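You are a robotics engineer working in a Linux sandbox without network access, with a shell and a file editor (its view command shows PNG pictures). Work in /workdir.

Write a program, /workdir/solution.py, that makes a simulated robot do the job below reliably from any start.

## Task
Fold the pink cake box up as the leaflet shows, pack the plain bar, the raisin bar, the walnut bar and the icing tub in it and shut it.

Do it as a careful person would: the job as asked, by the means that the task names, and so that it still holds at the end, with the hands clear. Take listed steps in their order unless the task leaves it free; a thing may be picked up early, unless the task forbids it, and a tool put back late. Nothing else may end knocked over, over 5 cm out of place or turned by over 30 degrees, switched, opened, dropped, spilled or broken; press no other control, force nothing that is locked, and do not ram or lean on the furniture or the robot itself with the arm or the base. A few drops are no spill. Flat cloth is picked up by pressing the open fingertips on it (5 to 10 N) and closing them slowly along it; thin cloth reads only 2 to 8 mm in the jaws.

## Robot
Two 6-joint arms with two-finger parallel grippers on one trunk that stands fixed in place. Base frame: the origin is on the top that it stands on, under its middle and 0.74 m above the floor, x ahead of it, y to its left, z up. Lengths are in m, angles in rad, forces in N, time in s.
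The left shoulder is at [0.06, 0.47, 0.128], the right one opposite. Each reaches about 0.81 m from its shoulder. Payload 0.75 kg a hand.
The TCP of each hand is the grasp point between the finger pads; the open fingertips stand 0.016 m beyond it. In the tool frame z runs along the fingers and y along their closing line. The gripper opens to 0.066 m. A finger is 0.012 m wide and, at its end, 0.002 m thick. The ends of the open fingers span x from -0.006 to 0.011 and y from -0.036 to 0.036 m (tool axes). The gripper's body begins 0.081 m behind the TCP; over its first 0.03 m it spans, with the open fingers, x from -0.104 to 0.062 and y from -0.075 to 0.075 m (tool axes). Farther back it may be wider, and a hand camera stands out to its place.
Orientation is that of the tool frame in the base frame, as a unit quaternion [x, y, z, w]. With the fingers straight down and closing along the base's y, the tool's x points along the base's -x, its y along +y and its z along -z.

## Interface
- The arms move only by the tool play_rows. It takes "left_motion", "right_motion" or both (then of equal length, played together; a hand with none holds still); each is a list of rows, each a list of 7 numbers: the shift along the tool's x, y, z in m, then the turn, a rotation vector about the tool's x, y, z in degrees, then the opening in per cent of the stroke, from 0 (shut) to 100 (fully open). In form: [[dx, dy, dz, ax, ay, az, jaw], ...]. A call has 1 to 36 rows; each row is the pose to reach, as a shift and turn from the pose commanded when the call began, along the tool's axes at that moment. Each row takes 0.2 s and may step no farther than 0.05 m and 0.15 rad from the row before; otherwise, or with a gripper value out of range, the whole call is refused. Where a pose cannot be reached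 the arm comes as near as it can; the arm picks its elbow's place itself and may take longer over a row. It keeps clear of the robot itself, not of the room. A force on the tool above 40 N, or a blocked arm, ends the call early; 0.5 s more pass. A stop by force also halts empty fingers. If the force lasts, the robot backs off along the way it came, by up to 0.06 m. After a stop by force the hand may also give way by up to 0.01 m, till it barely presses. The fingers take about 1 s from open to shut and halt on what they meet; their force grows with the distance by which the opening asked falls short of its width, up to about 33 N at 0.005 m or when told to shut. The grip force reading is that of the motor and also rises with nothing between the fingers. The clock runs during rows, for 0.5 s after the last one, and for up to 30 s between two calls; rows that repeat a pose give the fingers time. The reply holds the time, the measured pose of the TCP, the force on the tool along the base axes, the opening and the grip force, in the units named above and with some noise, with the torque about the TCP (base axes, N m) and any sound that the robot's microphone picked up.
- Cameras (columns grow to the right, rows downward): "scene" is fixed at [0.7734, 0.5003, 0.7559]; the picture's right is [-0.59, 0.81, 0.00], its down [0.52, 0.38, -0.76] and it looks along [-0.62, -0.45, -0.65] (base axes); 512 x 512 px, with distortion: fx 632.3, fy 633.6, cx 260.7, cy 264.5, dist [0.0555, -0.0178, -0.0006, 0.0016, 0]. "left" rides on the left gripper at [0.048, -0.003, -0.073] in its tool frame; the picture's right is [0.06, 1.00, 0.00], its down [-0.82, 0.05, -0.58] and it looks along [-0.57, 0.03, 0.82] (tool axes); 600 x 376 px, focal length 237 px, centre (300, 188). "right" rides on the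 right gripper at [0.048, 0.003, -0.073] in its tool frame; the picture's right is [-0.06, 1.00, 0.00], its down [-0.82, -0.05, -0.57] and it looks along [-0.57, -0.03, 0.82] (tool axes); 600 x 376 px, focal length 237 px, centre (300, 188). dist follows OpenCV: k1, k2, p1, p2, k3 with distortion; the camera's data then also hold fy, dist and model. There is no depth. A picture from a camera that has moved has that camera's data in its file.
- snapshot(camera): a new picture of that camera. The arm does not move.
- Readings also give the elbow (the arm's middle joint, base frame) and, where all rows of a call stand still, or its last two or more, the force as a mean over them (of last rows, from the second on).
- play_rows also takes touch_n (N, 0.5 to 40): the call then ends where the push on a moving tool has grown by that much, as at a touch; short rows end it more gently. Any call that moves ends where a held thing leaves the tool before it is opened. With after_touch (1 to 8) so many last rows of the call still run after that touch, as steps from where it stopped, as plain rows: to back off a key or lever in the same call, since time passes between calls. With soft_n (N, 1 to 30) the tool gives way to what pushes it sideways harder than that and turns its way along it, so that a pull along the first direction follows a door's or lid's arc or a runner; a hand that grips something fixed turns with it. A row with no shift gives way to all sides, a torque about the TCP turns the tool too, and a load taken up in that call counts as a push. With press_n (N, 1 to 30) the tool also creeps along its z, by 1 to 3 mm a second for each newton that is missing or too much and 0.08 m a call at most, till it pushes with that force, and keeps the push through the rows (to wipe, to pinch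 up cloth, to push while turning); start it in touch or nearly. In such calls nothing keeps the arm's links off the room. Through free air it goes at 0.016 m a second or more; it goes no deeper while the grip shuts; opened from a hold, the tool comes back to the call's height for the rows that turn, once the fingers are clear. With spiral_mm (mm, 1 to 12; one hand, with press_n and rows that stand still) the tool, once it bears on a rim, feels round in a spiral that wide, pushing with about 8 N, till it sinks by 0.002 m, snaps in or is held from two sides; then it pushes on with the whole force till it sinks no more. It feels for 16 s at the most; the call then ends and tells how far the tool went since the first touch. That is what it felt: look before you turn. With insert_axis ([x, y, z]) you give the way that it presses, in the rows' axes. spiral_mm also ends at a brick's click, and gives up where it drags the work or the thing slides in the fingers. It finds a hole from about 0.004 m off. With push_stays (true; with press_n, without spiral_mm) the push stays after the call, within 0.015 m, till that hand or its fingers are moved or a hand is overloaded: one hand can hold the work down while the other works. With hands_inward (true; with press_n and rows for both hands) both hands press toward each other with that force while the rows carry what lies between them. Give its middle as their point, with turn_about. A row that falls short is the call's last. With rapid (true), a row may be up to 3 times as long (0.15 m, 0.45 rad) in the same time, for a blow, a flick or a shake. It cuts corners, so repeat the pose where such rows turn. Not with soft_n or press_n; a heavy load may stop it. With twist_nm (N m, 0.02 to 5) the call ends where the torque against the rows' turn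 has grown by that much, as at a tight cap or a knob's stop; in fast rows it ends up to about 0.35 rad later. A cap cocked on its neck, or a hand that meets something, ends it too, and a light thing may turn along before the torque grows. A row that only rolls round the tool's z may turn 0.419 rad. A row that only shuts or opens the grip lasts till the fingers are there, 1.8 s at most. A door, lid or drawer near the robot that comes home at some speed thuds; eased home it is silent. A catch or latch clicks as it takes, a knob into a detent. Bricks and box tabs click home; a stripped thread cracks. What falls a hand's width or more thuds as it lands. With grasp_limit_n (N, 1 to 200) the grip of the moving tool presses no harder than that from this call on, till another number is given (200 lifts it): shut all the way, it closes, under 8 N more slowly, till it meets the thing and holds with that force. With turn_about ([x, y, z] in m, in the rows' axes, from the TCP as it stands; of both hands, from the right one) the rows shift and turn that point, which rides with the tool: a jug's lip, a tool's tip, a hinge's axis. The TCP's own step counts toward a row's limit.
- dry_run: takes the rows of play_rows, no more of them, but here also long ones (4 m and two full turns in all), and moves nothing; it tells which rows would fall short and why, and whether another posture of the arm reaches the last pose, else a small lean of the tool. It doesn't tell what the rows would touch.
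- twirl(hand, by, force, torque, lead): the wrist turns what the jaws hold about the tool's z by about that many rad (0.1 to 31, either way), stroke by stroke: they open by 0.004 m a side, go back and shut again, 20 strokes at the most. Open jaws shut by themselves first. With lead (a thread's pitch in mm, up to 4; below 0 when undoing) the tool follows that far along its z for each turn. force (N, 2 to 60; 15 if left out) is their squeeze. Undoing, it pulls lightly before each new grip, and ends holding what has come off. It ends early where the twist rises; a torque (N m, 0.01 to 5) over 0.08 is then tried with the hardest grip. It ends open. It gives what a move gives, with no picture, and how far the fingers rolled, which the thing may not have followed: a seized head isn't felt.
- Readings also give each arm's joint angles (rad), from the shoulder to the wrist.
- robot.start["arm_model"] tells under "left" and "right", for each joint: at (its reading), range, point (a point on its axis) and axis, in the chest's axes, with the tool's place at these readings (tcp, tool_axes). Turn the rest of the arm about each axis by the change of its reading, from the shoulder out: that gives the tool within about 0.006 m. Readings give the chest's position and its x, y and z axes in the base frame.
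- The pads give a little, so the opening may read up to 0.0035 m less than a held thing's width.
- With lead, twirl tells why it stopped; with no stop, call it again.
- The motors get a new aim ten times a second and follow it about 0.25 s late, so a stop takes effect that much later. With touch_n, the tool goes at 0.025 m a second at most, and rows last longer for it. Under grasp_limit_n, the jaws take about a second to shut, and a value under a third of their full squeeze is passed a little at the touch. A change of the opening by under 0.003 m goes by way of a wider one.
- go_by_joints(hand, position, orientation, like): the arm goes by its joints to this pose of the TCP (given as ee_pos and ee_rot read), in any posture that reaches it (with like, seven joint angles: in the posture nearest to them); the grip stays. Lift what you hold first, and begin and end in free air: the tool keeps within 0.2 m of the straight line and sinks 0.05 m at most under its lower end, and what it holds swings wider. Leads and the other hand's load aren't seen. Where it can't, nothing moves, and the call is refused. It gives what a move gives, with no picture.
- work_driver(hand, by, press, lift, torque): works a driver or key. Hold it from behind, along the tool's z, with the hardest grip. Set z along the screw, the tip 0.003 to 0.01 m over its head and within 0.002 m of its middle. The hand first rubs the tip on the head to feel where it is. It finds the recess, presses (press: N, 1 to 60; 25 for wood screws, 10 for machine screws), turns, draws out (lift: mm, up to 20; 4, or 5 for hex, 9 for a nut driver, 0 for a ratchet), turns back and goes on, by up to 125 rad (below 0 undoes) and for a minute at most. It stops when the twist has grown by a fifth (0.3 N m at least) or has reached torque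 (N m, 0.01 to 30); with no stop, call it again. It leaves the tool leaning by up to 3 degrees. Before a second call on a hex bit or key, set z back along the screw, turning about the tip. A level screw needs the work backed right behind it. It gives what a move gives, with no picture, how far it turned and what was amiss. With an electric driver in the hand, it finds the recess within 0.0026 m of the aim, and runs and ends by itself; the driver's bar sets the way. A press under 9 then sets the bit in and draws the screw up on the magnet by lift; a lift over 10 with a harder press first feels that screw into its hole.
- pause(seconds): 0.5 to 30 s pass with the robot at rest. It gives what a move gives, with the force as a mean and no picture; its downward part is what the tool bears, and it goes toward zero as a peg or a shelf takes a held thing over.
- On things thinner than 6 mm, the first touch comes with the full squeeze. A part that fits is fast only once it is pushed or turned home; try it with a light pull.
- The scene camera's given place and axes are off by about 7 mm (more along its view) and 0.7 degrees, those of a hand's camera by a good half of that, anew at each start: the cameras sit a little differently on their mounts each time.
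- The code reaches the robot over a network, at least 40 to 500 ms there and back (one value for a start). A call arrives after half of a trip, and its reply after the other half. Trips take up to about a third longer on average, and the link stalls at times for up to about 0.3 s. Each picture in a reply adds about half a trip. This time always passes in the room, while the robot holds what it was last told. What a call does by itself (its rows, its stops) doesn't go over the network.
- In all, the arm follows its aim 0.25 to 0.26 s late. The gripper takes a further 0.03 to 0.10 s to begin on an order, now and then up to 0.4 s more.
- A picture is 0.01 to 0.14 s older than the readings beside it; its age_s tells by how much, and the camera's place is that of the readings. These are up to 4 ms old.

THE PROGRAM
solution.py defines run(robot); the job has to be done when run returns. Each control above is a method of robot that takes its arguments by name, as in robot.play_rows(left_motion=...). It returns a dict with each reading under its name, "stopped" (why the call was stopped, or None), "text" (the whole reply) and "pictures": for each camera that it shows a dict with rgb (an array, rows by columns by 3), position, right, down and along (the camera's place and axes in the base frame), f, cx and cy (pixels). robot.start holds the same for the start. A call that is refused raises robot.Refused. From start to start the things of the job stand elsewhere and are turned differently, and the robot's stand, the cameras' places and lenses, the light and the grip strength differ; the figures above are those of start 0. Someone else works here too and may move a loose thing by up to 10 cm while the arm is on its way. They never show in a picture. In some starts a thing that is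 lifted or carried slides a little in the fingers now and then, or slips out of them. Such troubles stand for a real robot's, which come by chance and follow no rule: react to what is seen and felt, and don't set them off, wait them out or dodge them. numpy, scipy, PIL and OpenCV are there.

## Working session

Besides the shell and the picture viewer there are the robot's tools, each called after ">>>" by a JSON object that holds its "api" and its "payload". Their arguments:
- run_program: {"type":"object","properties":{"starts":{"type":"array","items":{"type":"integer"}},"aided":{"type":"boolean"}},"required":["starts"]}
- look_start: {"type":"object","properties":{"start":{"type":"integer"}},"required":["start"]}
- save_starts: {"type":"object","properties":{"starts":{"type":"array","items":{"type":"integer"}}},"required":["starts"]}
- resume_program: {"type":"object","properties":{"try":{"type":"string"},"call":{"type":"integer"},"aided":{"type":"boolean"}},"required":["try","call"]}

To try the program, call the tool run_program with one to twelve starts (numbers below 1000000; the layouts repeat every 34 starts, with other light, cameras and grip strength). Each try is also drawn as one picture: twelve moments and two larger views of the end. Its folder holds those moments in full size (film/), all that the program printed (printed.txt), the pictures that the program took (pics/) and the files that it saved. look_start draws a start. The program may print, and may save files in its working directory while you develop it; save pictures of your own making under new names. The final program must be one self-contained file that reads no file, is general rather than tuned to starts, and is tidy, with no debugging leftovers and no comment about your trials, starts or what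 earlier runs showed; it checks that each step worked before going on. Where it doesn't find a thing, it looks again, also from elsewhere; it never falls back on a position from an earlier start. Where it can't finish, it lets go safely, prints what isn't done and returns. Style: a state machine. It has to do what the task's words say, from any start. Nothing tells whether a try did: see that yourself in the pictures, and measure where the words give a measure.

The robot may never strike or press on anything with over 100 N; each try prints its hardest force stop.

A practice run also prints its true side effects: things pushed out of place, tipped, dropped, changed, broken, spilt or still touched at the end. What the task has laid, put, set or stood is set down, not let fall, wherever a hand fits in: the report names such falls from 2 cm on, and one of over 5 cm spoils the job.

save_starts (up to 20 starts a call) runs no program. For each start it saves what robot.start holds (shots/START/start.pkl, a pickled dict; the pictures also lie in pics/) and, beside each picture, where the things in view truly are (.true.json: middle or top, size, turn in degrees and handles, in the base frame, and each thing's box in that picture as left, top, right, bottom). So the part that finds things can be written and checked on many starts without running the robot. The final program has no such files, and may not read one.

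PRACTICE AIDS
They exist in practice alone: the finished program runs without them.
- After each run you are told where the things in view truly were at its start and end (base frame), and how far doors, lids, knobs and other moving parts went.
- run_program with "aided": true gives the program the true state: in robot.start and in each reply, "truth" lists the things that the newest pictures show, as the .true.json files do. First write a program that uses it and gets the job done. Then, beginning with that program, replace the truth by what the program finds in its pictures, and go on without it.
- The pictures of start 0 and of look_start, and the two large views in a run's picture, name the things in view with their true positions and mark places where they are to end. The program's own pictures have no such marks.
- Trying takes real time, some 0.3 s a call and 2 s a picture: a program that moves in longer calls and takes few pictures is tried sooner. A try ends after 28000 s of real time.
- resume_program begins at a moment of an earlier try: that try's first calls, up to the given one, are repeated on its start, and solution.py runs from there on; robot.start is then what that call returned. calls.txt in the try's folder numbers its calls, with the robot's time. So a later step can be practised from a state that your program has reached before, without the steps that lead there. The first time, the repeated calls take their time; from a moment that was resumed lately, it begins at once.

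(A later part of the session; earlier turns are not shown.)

```bash
cd /workdir; ls; ls dev; wc -l dev/*.py; cat dev/base.py dev/kin.py dev/xl.py
```

```text
__pycache__
dev
geo.py
pics
rect.py
runs
shots
solution.py
start0
v
__pycache__
base.py
e1.py
e10.py
e11.py
e2.py
e3.py
e4.py
e5.py
e6.py
e7.py
e8.py
e9.py
kin.py
mk.sh
model.py
prof.py
servo.py
show.py
t.py
xl.py
   11 dev/base.py
   23 dev/e1.py
   15 dev/e10.py
   19 dev/e11.py
   18 dev/e2.py
   22 dev/e3.py
   19 dev/e4.py
   11 dev/e5.py
   17 dev/e6.py
   19 dev/e7.py
    9 dev/e8.py
   18 dev/e9.py
   33 dev/kin.py
  107 dev/model.py
   19 dev/prof.py
   31 dev/servo.py
   18 dev/show.py
    8 dev/t.py
   99 dev/xl.py
  516 total
import numpy as np, cv2, json, pickle, os
from scipy.spatial.transform import Rotation as Rot, Slerp
np.set_printoptions(precision=4, suppress=True, linewidth=160)
def unit(v):
    v=np.array(v,float); return v/np.linalg.norm(v)
def frame(z,y):
    z=unit(z); y=np.array(y,float); y=unit(y-z*(y@z)); return np.column_stack([np.cross(y,z),y,z])
def rotv(v): return Rot.from_rotvec(v).as_matrix()
def Rz(d): return rotv([0,0,np.radians(d)])
def Rx(d): return rotv([np.radians(d),0,0])
def Ry(d): return rotv([0,np.radians(d),0])
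from base import *
LIM=np.array([[-3.054,3.054],[-1.815,1.2217],[0.035,3.107],[-3.054,3.054],[-1.833,2.199],[-3.054,3.054]])
SH={'left':np.array([0.06,0.47,0.128]),'right':np.array([0.06,-0.47,0.128])}
L1=np.hypot(0.3,0.06); A1=np.arctan2(0.06,0.3); L2=0.3; L3=0.1997
def rx(a): c,s=np.cos(a),np.sin(a); return np.array([[1,0,0],[0,c,-s],[0,s,c]])
def ry(a): c,s=np.cos(a),np.sin(a); return np.array([[c,0,s],[0,1,0],[-s,0,c]])
def rz(a): c,s=np.cos(a),np.sin(a); return np.array([[c,-s,0],[s,c,0],[0,0,1]])
TOOL=np.array([[0,0,1.],[0,1,0],[-1,0,0]])   # tool axes in the last link
def fk(h,q,full=False):
    s=-1 if h=='left' else 1
    R=rz(s*q[0])@ry(q[1]); e=SH[h]+R@[0.06,0,0.3]
    R=R@ry(q[2]-np.pi/2); w=e+R@[L2,0,0]; Rf=R@rx(s*q[3])
    Rw=Rf@ry(q[4]); R=Rw@rx(s*q[5])@TOOL; p=w+R[:,2]*L3
    return (p,R,e,w,Rf,Rw) if full else (p,R)
def ik(h,p,R,flip=False):
    s=-1 if h=='left' else 1
    w=p-R[:,2]*L3-SH[h]; yaw=np.arctan2(w[1],w[0]); r=np.hypot(w[0],w[1]); d=np.hypot(r,w[2])
    if d>L1+L2-1e-4: return None
    a=np.arccos((L1**2+d*d-L2**2)/(2*L1*d)); b=np.arccos((L1**2+L2**2-d*d)/(2*L1*L2))
    q1=np.arctan2(r,w[2])-a-A1; q2=np.pi-b+A1
    M=(rz(yaw)@ry(q1+q2-np.pi/2)).T@R@TOOL.T
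    q4=np.arccos(np.clip(M[0,0],-1,1)); g=-1 if flip else 1
    q3=np.arctan2(g*M[1,0],-g*M[2,0]); q5=np.arctan2(g*M[0,1],g*M[0,2])
    return np.array([s*yaw,q1,q2,s*q3,g*q4,s*q5])
def margin(q): return -1 if q is None else float(np.min(np.minimum(q-LIM[:,0],LIM[:,1]-q)))
if __name__=='__main__':
    for t in ['004_start18','006_start18']:
      for n,what,r,cmd,_ in pickle.load(open(f'/workdir/runs/{t}/log.pkl','rb'))[::6]:
        if 'left_ee_pos' not in r: continue
        for h in SH:
            q=np.delete(r[h+'_joint angles'],2); p,R=fk(h,q); Rm=Rot.from_quat(r[h+'_ee_rot']).as_matrix()
            qi=ik(h,np.array(r[h+'_ee_pos']),Rm)
            print(h,np.round((p-r[h+'_ee_pos'])*1000,1),np.round(Rot.from_matrix(R@Rm.T).as_rotvec(degrees=True),1),np.round(qi-q,3))
"""experiment library"""
import sys; sys.path.insert(0,'/workdir/dev')
from base import *
SHORT={'pink cake box ':'','left ':'L','right ':'R','front ':'f','back ':'b','inner wall':'in','outer wall':'out','wall top':'top','lid wing':'wing','tuck flap':'tuck'}
def short(n):
    for a,b in SHORT.items(): n=n.replace(a,b)
    return n
class X:
    def __init__(s,robot,state=None):
        s.r=robot; s.last=robot.start; s.cmd={}; s.jaw={}; s.T={}; s.n=0; s.log=[]
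        for h in('left','right'):
            s.cmd[h]=s.meas(h); s.jaw[h]=100. if s.last[h+'_width']>0.06 else s.last[h+'_width']/0.066*100
        s.truth(robot.start)
        if state:
            tr,call=state; st=pickle.load(open(f'/workdir/runs/{tr}/state.pkl','rb'))
            s.cmd,s.jaw,s.T=st[call]; s.n=call; s.states={k:v for k,v in st.items() if k<=call}
        else: s.states={}
    def truth(s,r):
        for t in r.get('truth',[]) or []: s.T[short(t['name'])]=t; t['n']=s.n
    def meas(s,h): return np.array(s.last[h+'_ee_pos']),Rot.from_quat(s.last[h+'_ee_rot']).as_matrix()
    def done(s,r,what):
        s.n+=1; s.truth(r)
        if 'left_ee_pos' in r: s.last=r
        if r.get('stopped'): print('  STOP',s.n,r['stopped'])
        for k in r:
            if 'sound' in k or 'heard' in k: print('  SOUND',s.n,k,r[k])
        s.log.append((s.n,what,{k:v for k,v in r.items() if k!='pictures'},dict(s.cmd),{c:{k:v for k,v in p.items() if k!='rgb'} for c,p in r.get('pictures',{}).items()}))
        s.save(); return r
    def save(s):
        s.states[s.n]=(dict(s.cmd),dict(s.jaw),dict(s.T))
        pickle.dump(s.states,open('state.pkl','wb')); pickle.dump(s.log,open('log.pkl','wb'))
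    def go(s,h,p,R,like=None):
        kw={'like':like} if like else {}
        try: r=s.r.go_by_joints(hand=h,position=list(map(float,p)),orientation=list(map(float,Rot.from_matrix(R).as_quat())),**kw)
        except s.r.Refused as e:
            s.n+=1; print('REFUSED',e); raise
        s.cmd[h]=(np.array(p,float),R); return s.done(r,'go')
    def snap(s,*cams):
        for c in cams:
            r=s.done(s.r.snapshot(camera=c),'snap'); cv2.imwrite(f'{s.n:03d}_{c}.png',r['pictures'][c]['rgb'][...,::-1])
        return r['pictures'][c]
    def pause(s,t): return s.done(s.r.pause(seconds=t),'pause')
    def path(s,h,wps,v,w):
        p0,R0=s.cmd[h]; j0=s.jaw[h]; out=[]
        for wp in wps:
            p,R,j=(list(wp)+[None,None])[:3]
            p=p0 if p is None else np.array(p,float); R=R0 if R is None else R; j=j0 if j is None else j
            rv=Rot.from_matrix(R0.T@R).as_rotvec()
            n=max(1,int(np.ceil(max(np.linalg.norm(p-p0)/v,np.linalg.norm(rv)/w)-1e-6)))
            for k in range(1,n+1): out.append((p0+(p-p0)*k/n,R0@rotv(rv*k/n),j))
            p0,R0,j0=p,R,j
        return out
    def mv(s,left=None,right=None,v=0.03,w=0.14,**kw):
        P={h:s.path(h,wp,v,w) for h,wp in(('left',left),('right',right)) if wp}
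        N=max(map(len,P.values()))
        for h in P: P[h]+= [P[h][-1]]*(N-len(P[h]))
        for a in range(0,N,36):
            m={}
            for h in P:
                p0,R0=s.cmd[h]
                m[h+'_motion']=[[float(x) for x in (*(R0.T@(p-p0)),*Rot.from_matrix(R0.T@R).as_rotvec(degrees=True),j)] for p,R,j in P[h][a:a+36]]
            r=s.r.play_rows(**m,**kw)
            for h in P:
                p,R,j=P[h][a:a+36][-1]; s.cmd[h]=(p,R); s.jaw[h]=j
            s.done(r,'rows')
            if r['stopped']:
                for h in P: s.cmd[h]=s.meas(h)
                s.save(); break
        return r
    def st(s,tag='',hands=('left','right')):
        o=f'[{s.n}] {tag}'
        for h in hands:
            p,R=s.meas(h); o+=f" {h[0].upper()} p{np.round(p*1000,1)} e{np.round((p-s.cmd[h][0])*1000,1)} r{np.round(Rot.from_matrix(R@s.cmd[h][1].T).as_rotvec(degrees=True),1)} F{s.last[h+'_force']} w{s.last[h+'_width']*1000:.1f}"
        print(o)
    def tr(s,tag=''):
        b=s.T['pink cake box']
        print(f"[{s.n}] {tag} box{b['centre']} yaw{b['yaw']} tilt{b['tilt']} "+' '.join(f"{k}={t['now']:.0f}" for k,t in sorted(s.T.items()) if 'now' in t and t['n']==s.n and abs(t['now'])>0.5))
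    def B(s):
        b=s.T['pink cake box']; c=np.array(b['centre']); c[2]=0; return c,Rz(b['yaw']-90)
    # tip-based moves with bias correction
    def fix(s,h,p,R,n=2,tol=0.0015):
        for k in range(n):
            pm,Rm=s.meas(h); e=p-pm; dR=R@Rm.T
            if np.linalg.norm(e)<tol and Rot.from_matrix(dR).magnitude()<0.015: break
            s.mv(**{h:[(s.cmd[h][0]+e,dR@s.cmd[h][1])]})
        s.bias=getattr(s,'bias',{}); s.bias[h]=(s.cmd[h][0]-p,s.cmd[h][1]@R.T)
    def tips(s,h,wps):
        b,dR=getattr(s,'bias',{}).get(h,(np.zeros(3),np.eye(3)))
        return [(np.array(w[0])-w[1][:,2]*0.016+b,dR@w[1],*w[2:]) for w in wps]
    def to(s,h,wps,fix=0,**kw):
        r=s.mv(**{h:s.tips(h,wps)},**kw)
        if fix: s.fix(h,wps[-1][0]-wps[-1][1][:,2]*0.016,wps[-1][1],fix)
        return r
    def jump(s,h,p,R,jaw=None,like=None):
        s.go(h,p-R[:,2]*0.016,R,like)
        if jaw is not None and jaw!=s.jaw[h]: s.mv(**{h:[(None,None,jaw)]})
        s.fix(h,p-R[:,2]*0.016,R)
    def tip(s,h):
        p,R=s.meas(h); return p+R[:,2]*0.016
```

```bash
cd /workdir; cat dev/model.py; cat dev/show.py dev/mk.sh; cat rect.py | head -60
```

```text
"""offline geometry: blank, grippers, clearances, drawing (mm in the box frame unless said)"""
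from base import *
from kin import *
from scipy.spatial import ConvexHull,cKDTree
def mir(P): return [(x,-y) for x,y in P][::-1]
ear=[(64,93.5),(116,93.5),(116,125),(102,150.5),(64,150.5)]
bear=[(-x+1,y) if x>70 else (-x,y) for x,y in ear][::-1]
wing=[(-121,88),(-124,98),(-133,112),(-147,124),(-163,132),(-180,136),(-213,136),(-234,88)]
PAN={ # name: parent, pivot, axis, outline
 'floor':(None,None,None,[(-61,-96),(61,-96),(61,96),(-61,96)]),
 'fwall':('floor',(61,0),(0,-1),[(61,-93.5),(117,-93.5),(117,93.5),(61,93.5)]),
 'bwall':('floor',(-61,0),(0,1),[(-118,-93.5),(-61,-93.5),(-61,93.5),(-118,93.5)]),
 'lid':('bwall',(-118,0),(0,1),[(-238,-88),(-118,-88),(-118,88),(-238,88)]),
 'tuck':('lid',(-238,0),(0,1),[(-290,-66),(-284,-79),(-272,-84),(-238,-84),(-238,84),(-272,84),(-284,79),(-290,66)])}
for n,s in(('R',1),('L',-1)):
    f=(lambda P:P) if s>0 else mir
    PAN[n+'fear']=('fwall',(0,s*93.5),(s,0),f(ear)); PAN[n+'bear']=('bwall',(0,s*93.5),(s,0),f(bear))
    PAN[n+'wing']=('lid',(0,s*88),(s,0),f(wing))
    PAN[n+'out']=('floor',(0,s*96),(s,0),f([(-61,96),(61,96),(61,153),(-61,153)]))
    PAN[n+'top']=(n+'out',(0,s*153),(s,0),f([(-59,153),(59,153),(59,157.7),(-59,157.7)]))
    PAN[n+'in']=(n+'top',(0,s*157.7),(s,0),f([(-57,157.7),(57,157.7),(57,213.6),(-57,213.6)]))
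def poses(A):
    T={}
    for n,(par,pv,ax,P) in PAN.items():
        if par is None: T[n]=(np.eye(3),np.array([0,0,1.])); continue
        R0,t0=T[par]; Q=rotv(np.array([*ax,0.])*np.radians(A.get(n,0))); pv=np.array([*pv,0.])
        T[n]=(R0@Q,t0+R0@(pv-Q@pv))
    return T
def panels(A):
    T=poses(A); return {n:np.array([(*p,0.) for p in PAN[n][3]])@T[n][0].T+T[n][1] for n in PAN}
def boxp(x,y,z): return np.array([(a,b,c) for a in x for b in y for c in z],float)
def grip(w):
    """convex parts in the tool frame, origin at the fingertips"""
    P={}
    for n,s in(('f+',1),('f-',-1)):
        pts=[]
        for z,x0,x1,y0,y1 in((0,-4,7,0,1.5),(-20,-9.5,12.5,0.5,10),(-45,-16,19,2,19),(-72,-24,30,3,25),(-97,-18,22,3,24)):
            pts+=[(x,s*(w/2+y),z) for x in(x0,x1) for y in(y0,y1)]
        P[n]=np.array(pts,float)
    P['rail']=boxp((-24,26),(-75,75),(-128,-95))
    P['cam']=boxp((26,62),(-12,12),(-113,-84))
    P['d405']=boxp((-115,-60),(-23,23),(-160,-106))
    P['mount']=boxp((-60,-20),(-15,15),(-150,-110))
    P['motor']=boxp((-32,32),(-30,30),(-235,-128))
    return P
def surf(P,step=4):
    h=ConvexHull(P); out=[P]
    for t in h.simplices:
        a,b,c=P[t]; n=int(max(np.linalg.norm(b-a),np.linalg.norm(c-a),np.linalg.norm(c-b))/step)+1
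        u,v=np.meshgrid(np.arange(n+1)/n,np.arange(n+1)/n); m=u+v<=1
        out.append(a+u[m][:,None]*(b-a)+v[m][:,None]*(c-a))
    Q=np.vstack(out); return Q[np.unique(np.round(Q/(step*.7)),axis=0,return_index=True)[1]] if 0 else np.vstack([P,Q[np.unique(np.round(Q/(step*.7)),axis=0,return_index=True)[1]]])
_S={}
def gsurf(w):
    w=round(w)
    if w not in _S: _S[w]={n:surf(P,3 if n[0]=='f' else 7) for n,P in grip(w).items()}
    return _S[w]
def armparts(h,tip,R,w,c,B,dense=True):
    """tip (mm) and R in the box frame; c (m), B: box pose. -> parts in the box frame, joints"""
    G={n:P@R.T+tip for n,P in (gsurf(w) if dense else grip(w)).items()}
    Rw=B@R; q=ik(h,c+B@tip/1000-Rw[:,2]*.016,Rw)
    if q is not None:
        _,_,e,wr,Rf,_=fk(h,q,True); e=B.T@(e-c)*1000; Rf=B.T@Rf
        P=boxp((0,315),(-28,28),(-22,22)); G['fore']=(surf(P,10) if dense else P)@Rf.T+e
    return G,q
def pansurf(A,names=None):
    out={}
    for n,P in panels(A).items():
        if names and n not in names: continue
        nn=unit(np.cross(P[1]-P[0],P[2]-P[0])); out[n]=surf(np.vstack([P+nn*.8,P-nn*.8]),3)
    return out
def gaps(G,H,lim=15):
    out={}
    for b,Q in H.items():
        t=cKDTree(Q)
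        for a,P in G.items():
            d=t.query(P,distance_upper_bound=lim)[0].min()
            if d<lim: out[a+'/'+b]=round(d)
    return out
def polegap(G,c,B):
    P=np.vstack(list(G.values()))@B.T/1000+c; r=np.hypot(P[:,0],P[:,1])
    return round(1000*float(np.min(r-np.where(P[:,2]<0.1,0.05,0.018))))
def draw(A,hands,view,c=None,B=None,size=420,sc=1.0,mid=(0,0,60)):
    """view: (azimuth, elevation) of the eye in degrees"""
    az,el=np.radians(view); d=-np.array([np.cos(az)*np.cos(el),np.sin(az)*np.cos(el),np.sin(el)])
    r=unit(np.cross(d,[0,0,1.])) if abs(view[1])<89.9 else np.array([-np.sin(az),np.cos(az),0]); M=np.array([r,np.cross(d,r),d])
    im=np.full((size,size,3),235,np.uint8); Z=np.full((size,size),1e9)
    yy,xx=np.mgrid[:size,:size]
    def face(P,col):
        Q=(P-mid)@M.T*sc+[size/2,size/2,0]; n=np.cross(Q[1]-Q[0],Q[2]-Q[0]); ln=np.linalg.norm(n)
        m=np.zeros((size,size),np.uint8); pts=np.round(Q[:,:2]*8).astype(np.int32)
        if ln<1e-9: return
        if abs(n[2])/ln<0.03: cv2.polylines(im,[pts],True,[int(v*.6) for v in col],2,8,3); return
        cv2.fillPoly(m,[pts],1,8,3)
        if len(P)>3: cv2.polylines(m,[pts],True,2,1,8,3)
        k=m>0; z=Q[0,2]-(n[0]*(xx[k]-Q[0,0])+n[1]*(yy[k]-Q[0,1]))/n[2]; z=np.clip(z,Q[:,2].min(),Q[:,2].max()); ok=z<Z[k]
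        iy,ix=yy[k][ok],xx[k][ok]; Z[iy,ix]=z[ok]
        sh=0.55+0.45*abs(n@unit([.3,.5,.8]))/ln
        im[iy,ix]=(np.array(col)*sh)[None]*np.where(m[iy,ix]==2,.5,1)[:,None]
    for n,P in (A.items() if isinstance(next(iter(A.values()),0),np.ndarray) else panels(A).items()): face(P,(190,170,255))
    for G,col in zip(hands,((230,140,80),(80,190,80),(60,160,230))):
        for n,P in G.items():
            for t in ConvexHull(P).simplices: face(P[t],col)
    return im
def tool(yaw,pitch,roll=0):
    """fingers point along heading yaw, pitch degrees below level; roll 0: jaws close level, active camera below"""
    return Rz(yaw)@Ry(pitch)@TOOL@Rz(roll)
#!/usr/bin/env python3
"""show.py out cols scale files..."""
import sys,cv2,numpy as np,os
out,cols,sc=sys.argv[1],int(sys.argv[2]),float(sys.argv[3])
ims=[]
for f in sys.argv[4:]:
    crop=None
    if ':' in f: f,c=f.split(':'); crop=list(map(int,c.split(',')))
    im=cv2.imread(f)
    if crop: im=im[crop[1]:crop[3],crop[0]:crop[2]]
    im=cv2.resize(im,None,fx=sc,fy=sc,interpolation=cv2.INTER_CUBIC if sc>1 else cv2.INTER_AREA)
    cv2.putText(im,os.path.basename(f)[:-4],(3,14),0,0.5,(0,255,255),1); ims.append(im)
rows=[]
for k in range(0,len(ims),cols):
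    r=ims[k:k+cols];H=max(i.shape[0] for i in r)
    rows.append(np.hstack([np.pad(i,((0,H-i.shape[0]),(0,0),(0,0))) for i in r]))
W=max(r.shape[1] for r in rows)
cv2.imwrite('/workdir/v/'+out+'.png',np.vstack([np.pad(r,((0,0),(0,W-r.shape[1]),(0,0))) for r in rows]))
#!/bin/bash
cd /workdir/dev; cat "$@" > ../solution.py; python3 -m py_compile ../solution.py && echo built
import json,pickle,numpy as np,cv2,sys
def proj(p,P):
    d=P-np.array(p['position']); x=d@np.array(p['right']);y=d@np.array(p['down']);z=d@np.array(p['along'])
    x=x/z;y=y/z
    if 'dist' in p:
        k1,k2,p1,p2,k3=p['dist'];r=x*x+y*y;g=1+k1*r+k2*r*r+k3*r**3
        x,y=x*g+2*p1*x*y+p2*(r+2*x*x),y*g+p1*(r+2*y*y)+2*p2*x*y
    return np.stack([p['f']*x+p['cx'],p.get('fy',p['f'])*y+p['cy']],-1)
if __name__=='__main__':
  out=[]
  for i in map(int,sys.argv[1:]):
    d=pickle.load(open(f'shots/{i}/start.pkl','rb'));p=d['pictures']['scene']
    T={x['name']:x for x in json.load(open(f'shots/{i}/pics/000_scene.true.json'))['things']}
    o=np.array(T['pink cake box inside']['top']);a=np.radians(T['pink cake box']['yaw']-90)
    ex=np.array([np.cos(a),np.sin(a),0]);ey=np.array([-np.sin(a),np.cos(a),0])
    U,V=np.meshgrid(np.arange(-0.24,0.24,0.0005),np.arange(-0.31,0.15,0.0005))
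    P=o+V[...,None]*ex+U[...,None]*ey
    uv=proj(p,P).astype(np.float32)
    im=cv2.remap(p['rgb'][...,::-1],uv[...,0],uv[...,1],cv2.INTER_CUBIC)
    out.append(im)
  cv2.imwrite('v/r.png',np.hstack(out))
```

View /workdir/start0/pics/000_scene.png

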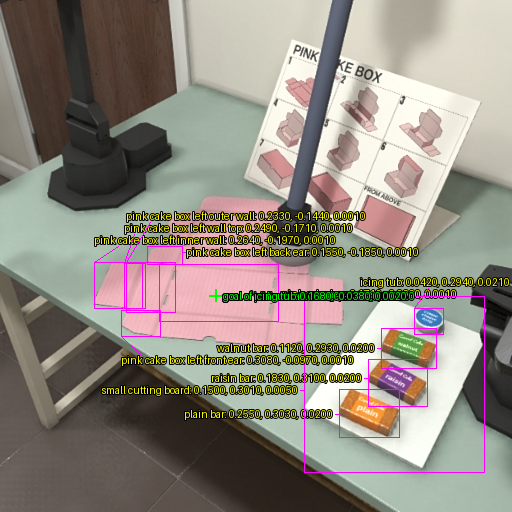

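```bash
cd /workdir; cat dev/e11.py; ls runs/015_start1 | head -80 | tr '\n' ' '; python3 - <<'E'
import json
d=json.load(open('shots/0/pics/000_scene.true.json'))
for t in d['things']: print(t)
E
cd runs/015_start1; python3 ../../dev/show.py a 3 0.66 $(ls *_left.png | head -12)
```

```text
import sys; sys.path.insert(0,'/workdir/dev')
from xl import *
from model import tool,ik,margin
def run(robot):
    x=X(robot); c,B=x.B(); rng=np.random.default_rng(int(c[0]*1000))
    for h,s in(('right',1),('left',-1)):
        n=0; first=True
        while n<22:
            R=tool(s*rng.uniform(30,125),rng.uniform(40,90),rng.choice([0,0,90,-90,180])+rng.uniform(-20,20))
            p=np.array([rng.uniform(0.17,0.3),c[1]-s*rng.uniform(-0.03,0.15),rng.uniform(0.07,0.13)])
            q=ik(h,p,R)
            if margin(q) <0.25 or q[4]<0.3: continue
            if (p+R@[-0.115,0,-0.1])[2]<0.06 or np.hypot(*(p+R@[-0.115,0,-0.11])[:2])<0.12: continue
            d=rng.normal(size=3); d=unit(d)*0.015; d[2]=np.clip(d[2],-0.01,1)
            try: x.go(h,p+d,R@rotv(rng.normal(size=3)*0.06),like=[float(v) for v in np.insert(q,2,0)])
            except robot.Refused: continue
            x.mv(**{h:[(p,R),(p,R),(p,R)]}); x.snap(h); n+=1
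        x.go(h,np.array([0.3,-s*0.4,0.25]),tool(0,90,0))
    x.snap('scene')
003_right.png 006_right.png 009_right.png 012_right.png 015_right.png 018_right.png 021_right.png 024_right.png 027_right.png 030_right.png 033_right.png 036_right.png 039_right.png 042_right.png 045_right.png 048_right.png 051_right.png 054_right.png 057_right.png 060_right.png 063_right.png 066_right.png 070_left.png 073_left.png 076_left.png 079_left.png 082_left.png 085_left.png 088_left.png 091_left.png 094_left.png 097_left.png 100_left.png 103_left.png 106_left.png 109_left.png 112_left.png 115_left.png 118_left.png 121_left.png 124_left.png 127_left.png 130_left.png 133_left.png 135_scene.png calls.txt film film.png log.pkl pics printed.txt solution.py state.pkl {'name': 'pink cake box', 'centre': [0.171, -0.036, 0.001], 'size': [0.191, 0.122, 0.002], 'yaw': 120.0, 'tilt': 0, 'foot_top_z': [0.0, 0.002], 'box': [159, 264, 278, 321]}
{'name': 'plain bar', 'centre': [0.255, 0.303, 0.02], 'size': [0.075, 0.04, 0.02], 'yaw': 97.0, 'tilt': 0, 'foot_top_z': [0.01, 0.03], 'box': [339, 389, 399, 437]}
{'name': 'pink cake box inside', 'top': [0.168, -0.038, 0.002], 'size': [0.152, 0.096], 'yaw': 120.0}
{'name': 'raisin bar', 'centre': [0.183, 0.31, 0.02], 'size': [0.075, 0.04, 0.02], 'yaw': 89.0, 'tilt': 0, 'foot_top_z': [0.01, 0.03], 'box': [368, 359, 427, 406]}
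{'name': 'walnut bar', 'centre': [0.112, 0.293, 0.02], 'size': [0.075, 0.04, 0.02], 'yaw': 98.0, 'tilt': 0, 'foot_top_z': [0.01, 0.03], 'box': [381, 328, 436, 368]}
{'name': 'icing tub', 'centre': [0.042, 0.294, 0.021], 'size': [0.046, 0.046, 0.021], 'yaw': 94.0, 'tilt': 0, 'foot_top_z': [0.01, 0.031], 'box': [414, 308, 443, 334]}
{'name': 'pink cake box left inner wall', 'centre': [0.264, -0.197, 0.001], 'handles': [[0.274, -0.215, 0.001]], 'moves': 'turns', 'axis': [-0.87, -0.5, 0.0], 'pivot': [0.25, -0.173, 0.001], 'now': 0.0, 'shut_open': [90.0, 0.0], 'box': [94, 262, 142, 308]}
{'name': 'small cutting board', 'centre': [0.15, 0.301, 0.005], 'size': [0.18, 0.28, 0.01], 'yaw': 94.0, 'tilt': 0, 'foot_top_z': [0.0, 0.01], 'box': [304, 296, 484, 472]}
{'name': 'pink cake box left wall top', 'centre': [0.249, -0.171, 0.001], 'moves': 'turns', 'axis': [-0.87, -0.5, 0.0], 'pivot': [0.247, -0.169, 0.001], 'now': 0.0, 'shut_open': [90.0, 0.0], 'box': [124, 263, 145, 308]}
{'name': 'pink cake box left outer wall', 'centre': [0.233, -0.144, 0.001], 'moves': 'turns', 'axis': [-0.87, -0.5, 0.0], 'pivot': [0.219, -0.119, 0.001], 'now': 0.0, 'shut_open': [90.0, 0.0], 'box': [126, 262, 175, 312]}
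{'name': 'pink cake box left back ear', 'centre': [0.155, -0.185, 0.001], 'handles': [[0.169, -0.202, 0.001]], 'moves': 'turns', 'axis': [-0.87, -0.5, 0.0], 'pivot': [0.14, -0.162, 0.001], 'now': 0.0, 'shut_open': [90.0, 0.0], 'box': [147, 246, 182, 264]}
{'name': 'pink cake box left front ear', 'centre': [0.308, -0.097, 0.001], 'handles': [[0.315, -0.118, 0.001]], 'moves': 'turns', 'axis': [-0.87, -0.5, 0.0], 'pivot': [0.296, -0.072, 0.001], 'now': -0.0, 'shut_open': [90.0, 0.0], 'box': [121, 310, 160, 336]}
```

View /workdir/v/a.png

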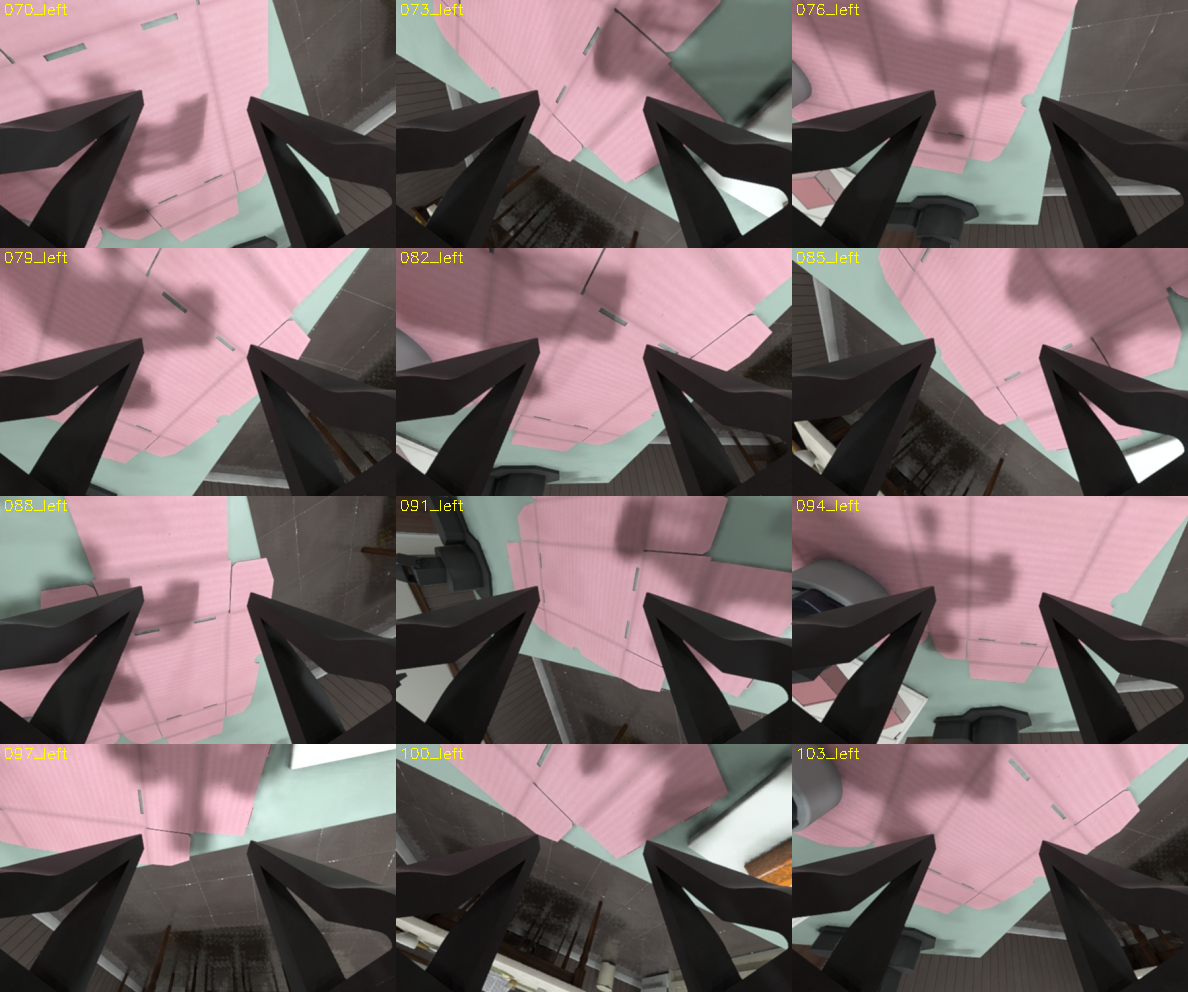

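```bash
cd /workdir; python3 - <<'E'
import pickle,numpy as np
L=pickle.load(open('runs/015_start1/log.pkl','rb'))
n,w,r,cmd,cam=L[2]
print(n,w,{k:v for k,v in r.items() if k not in('truth','text')}); print(cam)
print([ (t['name'],t.get('centre'),t.get('yaw')) for t in r['truth']][:3])
from scipy.spatial.transform import Rotation as Rot
for s in (1,2,5):
  L=pickle.load(open(f'runs/015_start{s}/log.pkl','rb'))
  for h in ('left','right'):
    o=[]
    for n,w,r,cmd,cam in L:
      if h in cam:
        c=cam[h];R=Rot.from_quat(r[h+'_ee_rot']).as_matrix();p=np.array(r[h+'_ee_pos'])
        o.append(np.r_[R.T@(c['position']-p)*1000,R.T@c['right'],R.T@c['along'],c['f'],c['cx'],c['cy']])
    print(s,h,np.round(np.mean(o,0),3),np.round(np.std(o,0).max(),3))
E
```

```text
3 snap {'stopped': None, 'taken': ''}
{'right': {'position': array([ 0.3162, -0.1051,  0.1534]), 'right': array([-0.9069, -0.4211, -0.0137]), 'down': array([-0.1905,  0.3807,  0.9049]), 'along': array([-0.3758,  0.8233, -0.4254]), 'f': 236.9, 'cx': 300.0, 'cy': 188.0, 'age_s': 0.017}}
[('pink cake box', [0.206, -0.042, 0.001], 68.0), ('plain bar', [0.257, 0.269, 0.02], 87.0), ('pink cake box inside', None, 68.0)]Traceback (most recent call last):
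  File "<stdin>", line 13, in <module>
KeyError: 'left_ee_rot'
```

```bash
cd /workdir; python3 - <<'E'
import pickle,numpy as np
from scipy.spatial.transform import Rotation as Rot
np.set_printoptions(suppress=True,linewidth=170)
for s in (1,2,5):
  L=pickle.load(open(f'runs/015_start{s}/log.pkl','rb'))
  for h in ('left','right'):
    o=[]
    for n,w,r,cmd,cam in L:
      if 'left_ee_pos' in r: last=r
      if h in cam:
        r=last
        c=cam[h];R=Rot.from_quat(r[h+'_ee_rot']).as_matrix();p=np.array(r[h+'_ee_pos'])
        o.append(np.r_[R.T@(c['position']-p)*1000,R.T@c['right'],R.T@c['along'],c['f'],c['cx'],c['cy']])
    print(s,h,np.round(np.mean(o,0),3),np.round(np.std(o,0)[:9],3))
print({k:v for k,v in last.items() if k not in('truth','text')})
print(last['text'])
for s in range(0,34,4):
  d=pickle.load(open(f'shots/{s}/start.pkl','rb'))
  print(s,[(c,p['f'],p['cx'],p['cy'],p.get('dist'),p['rgb'].shape) for c,p in d['pictures'].items() if c!='scene'])
E
```

```text
1 left [ 47.713  -2.46  -73.832   0.058   0.998   0.001  -0.575   0.033   0.818 236.9   300.    188.   ] [0.57  0.411 0.179 0.001 0.    0.001 0.001 0.001 0.001]
1 right [ 47.716   2.964 -72.621  -0.061   0.998   0.     -0.574  -0.035   0.818 236.9   300.    188.   ] [0.707 0.735 0.251 0.001 0.    0.002 0.001 0.002 0.001]
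2 left [ 47.499  -2.872 -73.368   0.061   0.998   0.     -0.574   0.035   0.818 236.9   300.    188.   ] [0.408 0.504 0.225 0.001 0.    0.001 0.001 0.001 0.001]
2 right [ 47.637   2.475 -72.893  -0.059   0.998   0.     -0.574  -0.034   0.818 236.9   300.    188.   ] [0.437 0.423 0.229 0.001 0.    0.001 0.001 0.001 0.   ]
5 left [ 47.87   -3.018 -73.67    0.06    0.998   0.     -0.574   0.034   0.818 236.9   300.    188.   ] [0.409 0.358 0.17  0.001 0.    0.001 0.001 0.001 0.001]
5 right [ 48.008   2.736 -73.166  -0.06    0.998   0.     -0.574  -0.035   0.818 236.9   300.    188.   ] [0.607 0.523 0.222 0.001 0.    0.001 0.001 0.001 0.001]
{'stopped': None, 'clock': 219.1, 'left_ee_pos': [0.2994, 0.3988, 0.2409], 'left_ee_rot': [0.002, 1.0, 0.003, -0.016], 'left_force': [0.1, -1.4, -1.5], 'left_torque': [-0.04, -0.1, -0.06], 'left_width': 0.066, 'left_grip_force': 0.0, 'left_joint angles': [0.286, -0.34, 0.0, 1.878, 0.003, 1.635, 0.281], 'left_elbow': [0.0163, 0.4814, 0.4274], 'right_ee_pos': [0.2999, -0.4002, 0.2464], 'right_ee_rot': [-0.002, 1.0, -0.004, -0.006], 'right_force': [0.6, 0.4, 0.8], 'right_torque': [0.01, 0.01, -0.02], 'right_width': 0.0658, 'right_grip_force': 0.1, 'right_joint angles': [0.286, -0.351, 0.0, 1.868, -0.003, 1.639, 0.283], 'right_elbow': [0.0145, -0.4824, 0.4295], 'chest position': [0.0001, -0.0, 0.1279], 'chest axes': [[1.0, 0.0, 0.0], [0.0, 1.0, 0.0], [0.0, 0.0, 1.0]]}
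clock: 219.1
left_ee_pos: [0.2994, 0.3988, 0.2409]
left_ee_rot: [0.002, 1.0, 0.003, -0.016]
left_force: [0.1, -1.4, -1.5]
left_torque: [-0.04, -0.1, -0.06]
left_width: 0.066
left_grip_force: 0.0
left_joint angles: [0.286, -0.34, 0.0, 1.878, 0.003, 1.635, 0.281]
left_elbow: [0.0163, 0.4814, 0.4274]
right_ee_pos: [0.2999, -0.4002, 0.2464]
right_ee_rot: [-0.002, 1.0, -0.004, -0.006]
right_force: [0.6, 0.4, 0.8]
right_torque: [0.01, 0.01, -0.02]
right_width: 0.0658
right_grip_force: 0.1
right_joint angles: [0.286, -0.351, 0.0, 1.868, -0.003, 1.639, 0.283]
right_elbow: [0.0145, -0.4824, 0.4295]
chest position: [0.0001, -0.0, 0.1279]
chest axes: [[1.0, 0.0, 0.0], [0.0, 1.0, 0.0], [0.0, 0.0, 1.0]]
0 [('right', 236.9, 300.0, 188.0, None, (376, 600, 3)), ('left', 236.9, 300.0, 188.0, None, (376, 600, 3))]
4 [('right', 236.9, 300.0, 188.0, None, (376, 600, 3)), ('left', 236.9, 300.0, 188.0, None, (376, 600, 3))]
8 [('right', 236.9, 300.0, 188.0, None, (376, 600, 3)), ('left', 236.9, 300.0, 188.0, None, (376, 600, 3))]
12 [('right', 236.9, 300.0, 188.0, None, (376, 600, 3)), ('left', 236.9, 300.0, 188.0, None, (376, 600, 3))]
16 [('right', 236.9, 300.0, 188.0, None, (376, 600, 3)), ('left', 236.9, 300.0, 188.0, None, (376, 600, 3))]
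20 [('right', 236.9, 300.0, 188.0, None, (376, 600, 3)), ('left', 236.9, 300.0, 188.0, None, (376, 600, 3))]
24 [('right', 236.9, 300.0, 188.0, None, (376, 600, 3)), ('left', 236.9, 300.0, 188.0, None, (376, 600, 3))]
28 [('right', 236.9, 300.0, 188.0, None, (376, 600, 3)), ('left', 236.9, 300.0, 188.0, None, (376, 600, 3))]
32 [('right', 236.9, 300.0, 188.0, None, (376, 600, 3)), ('left', 236.9, 300.0, 188.0, None, (376, 600, 3))]
```

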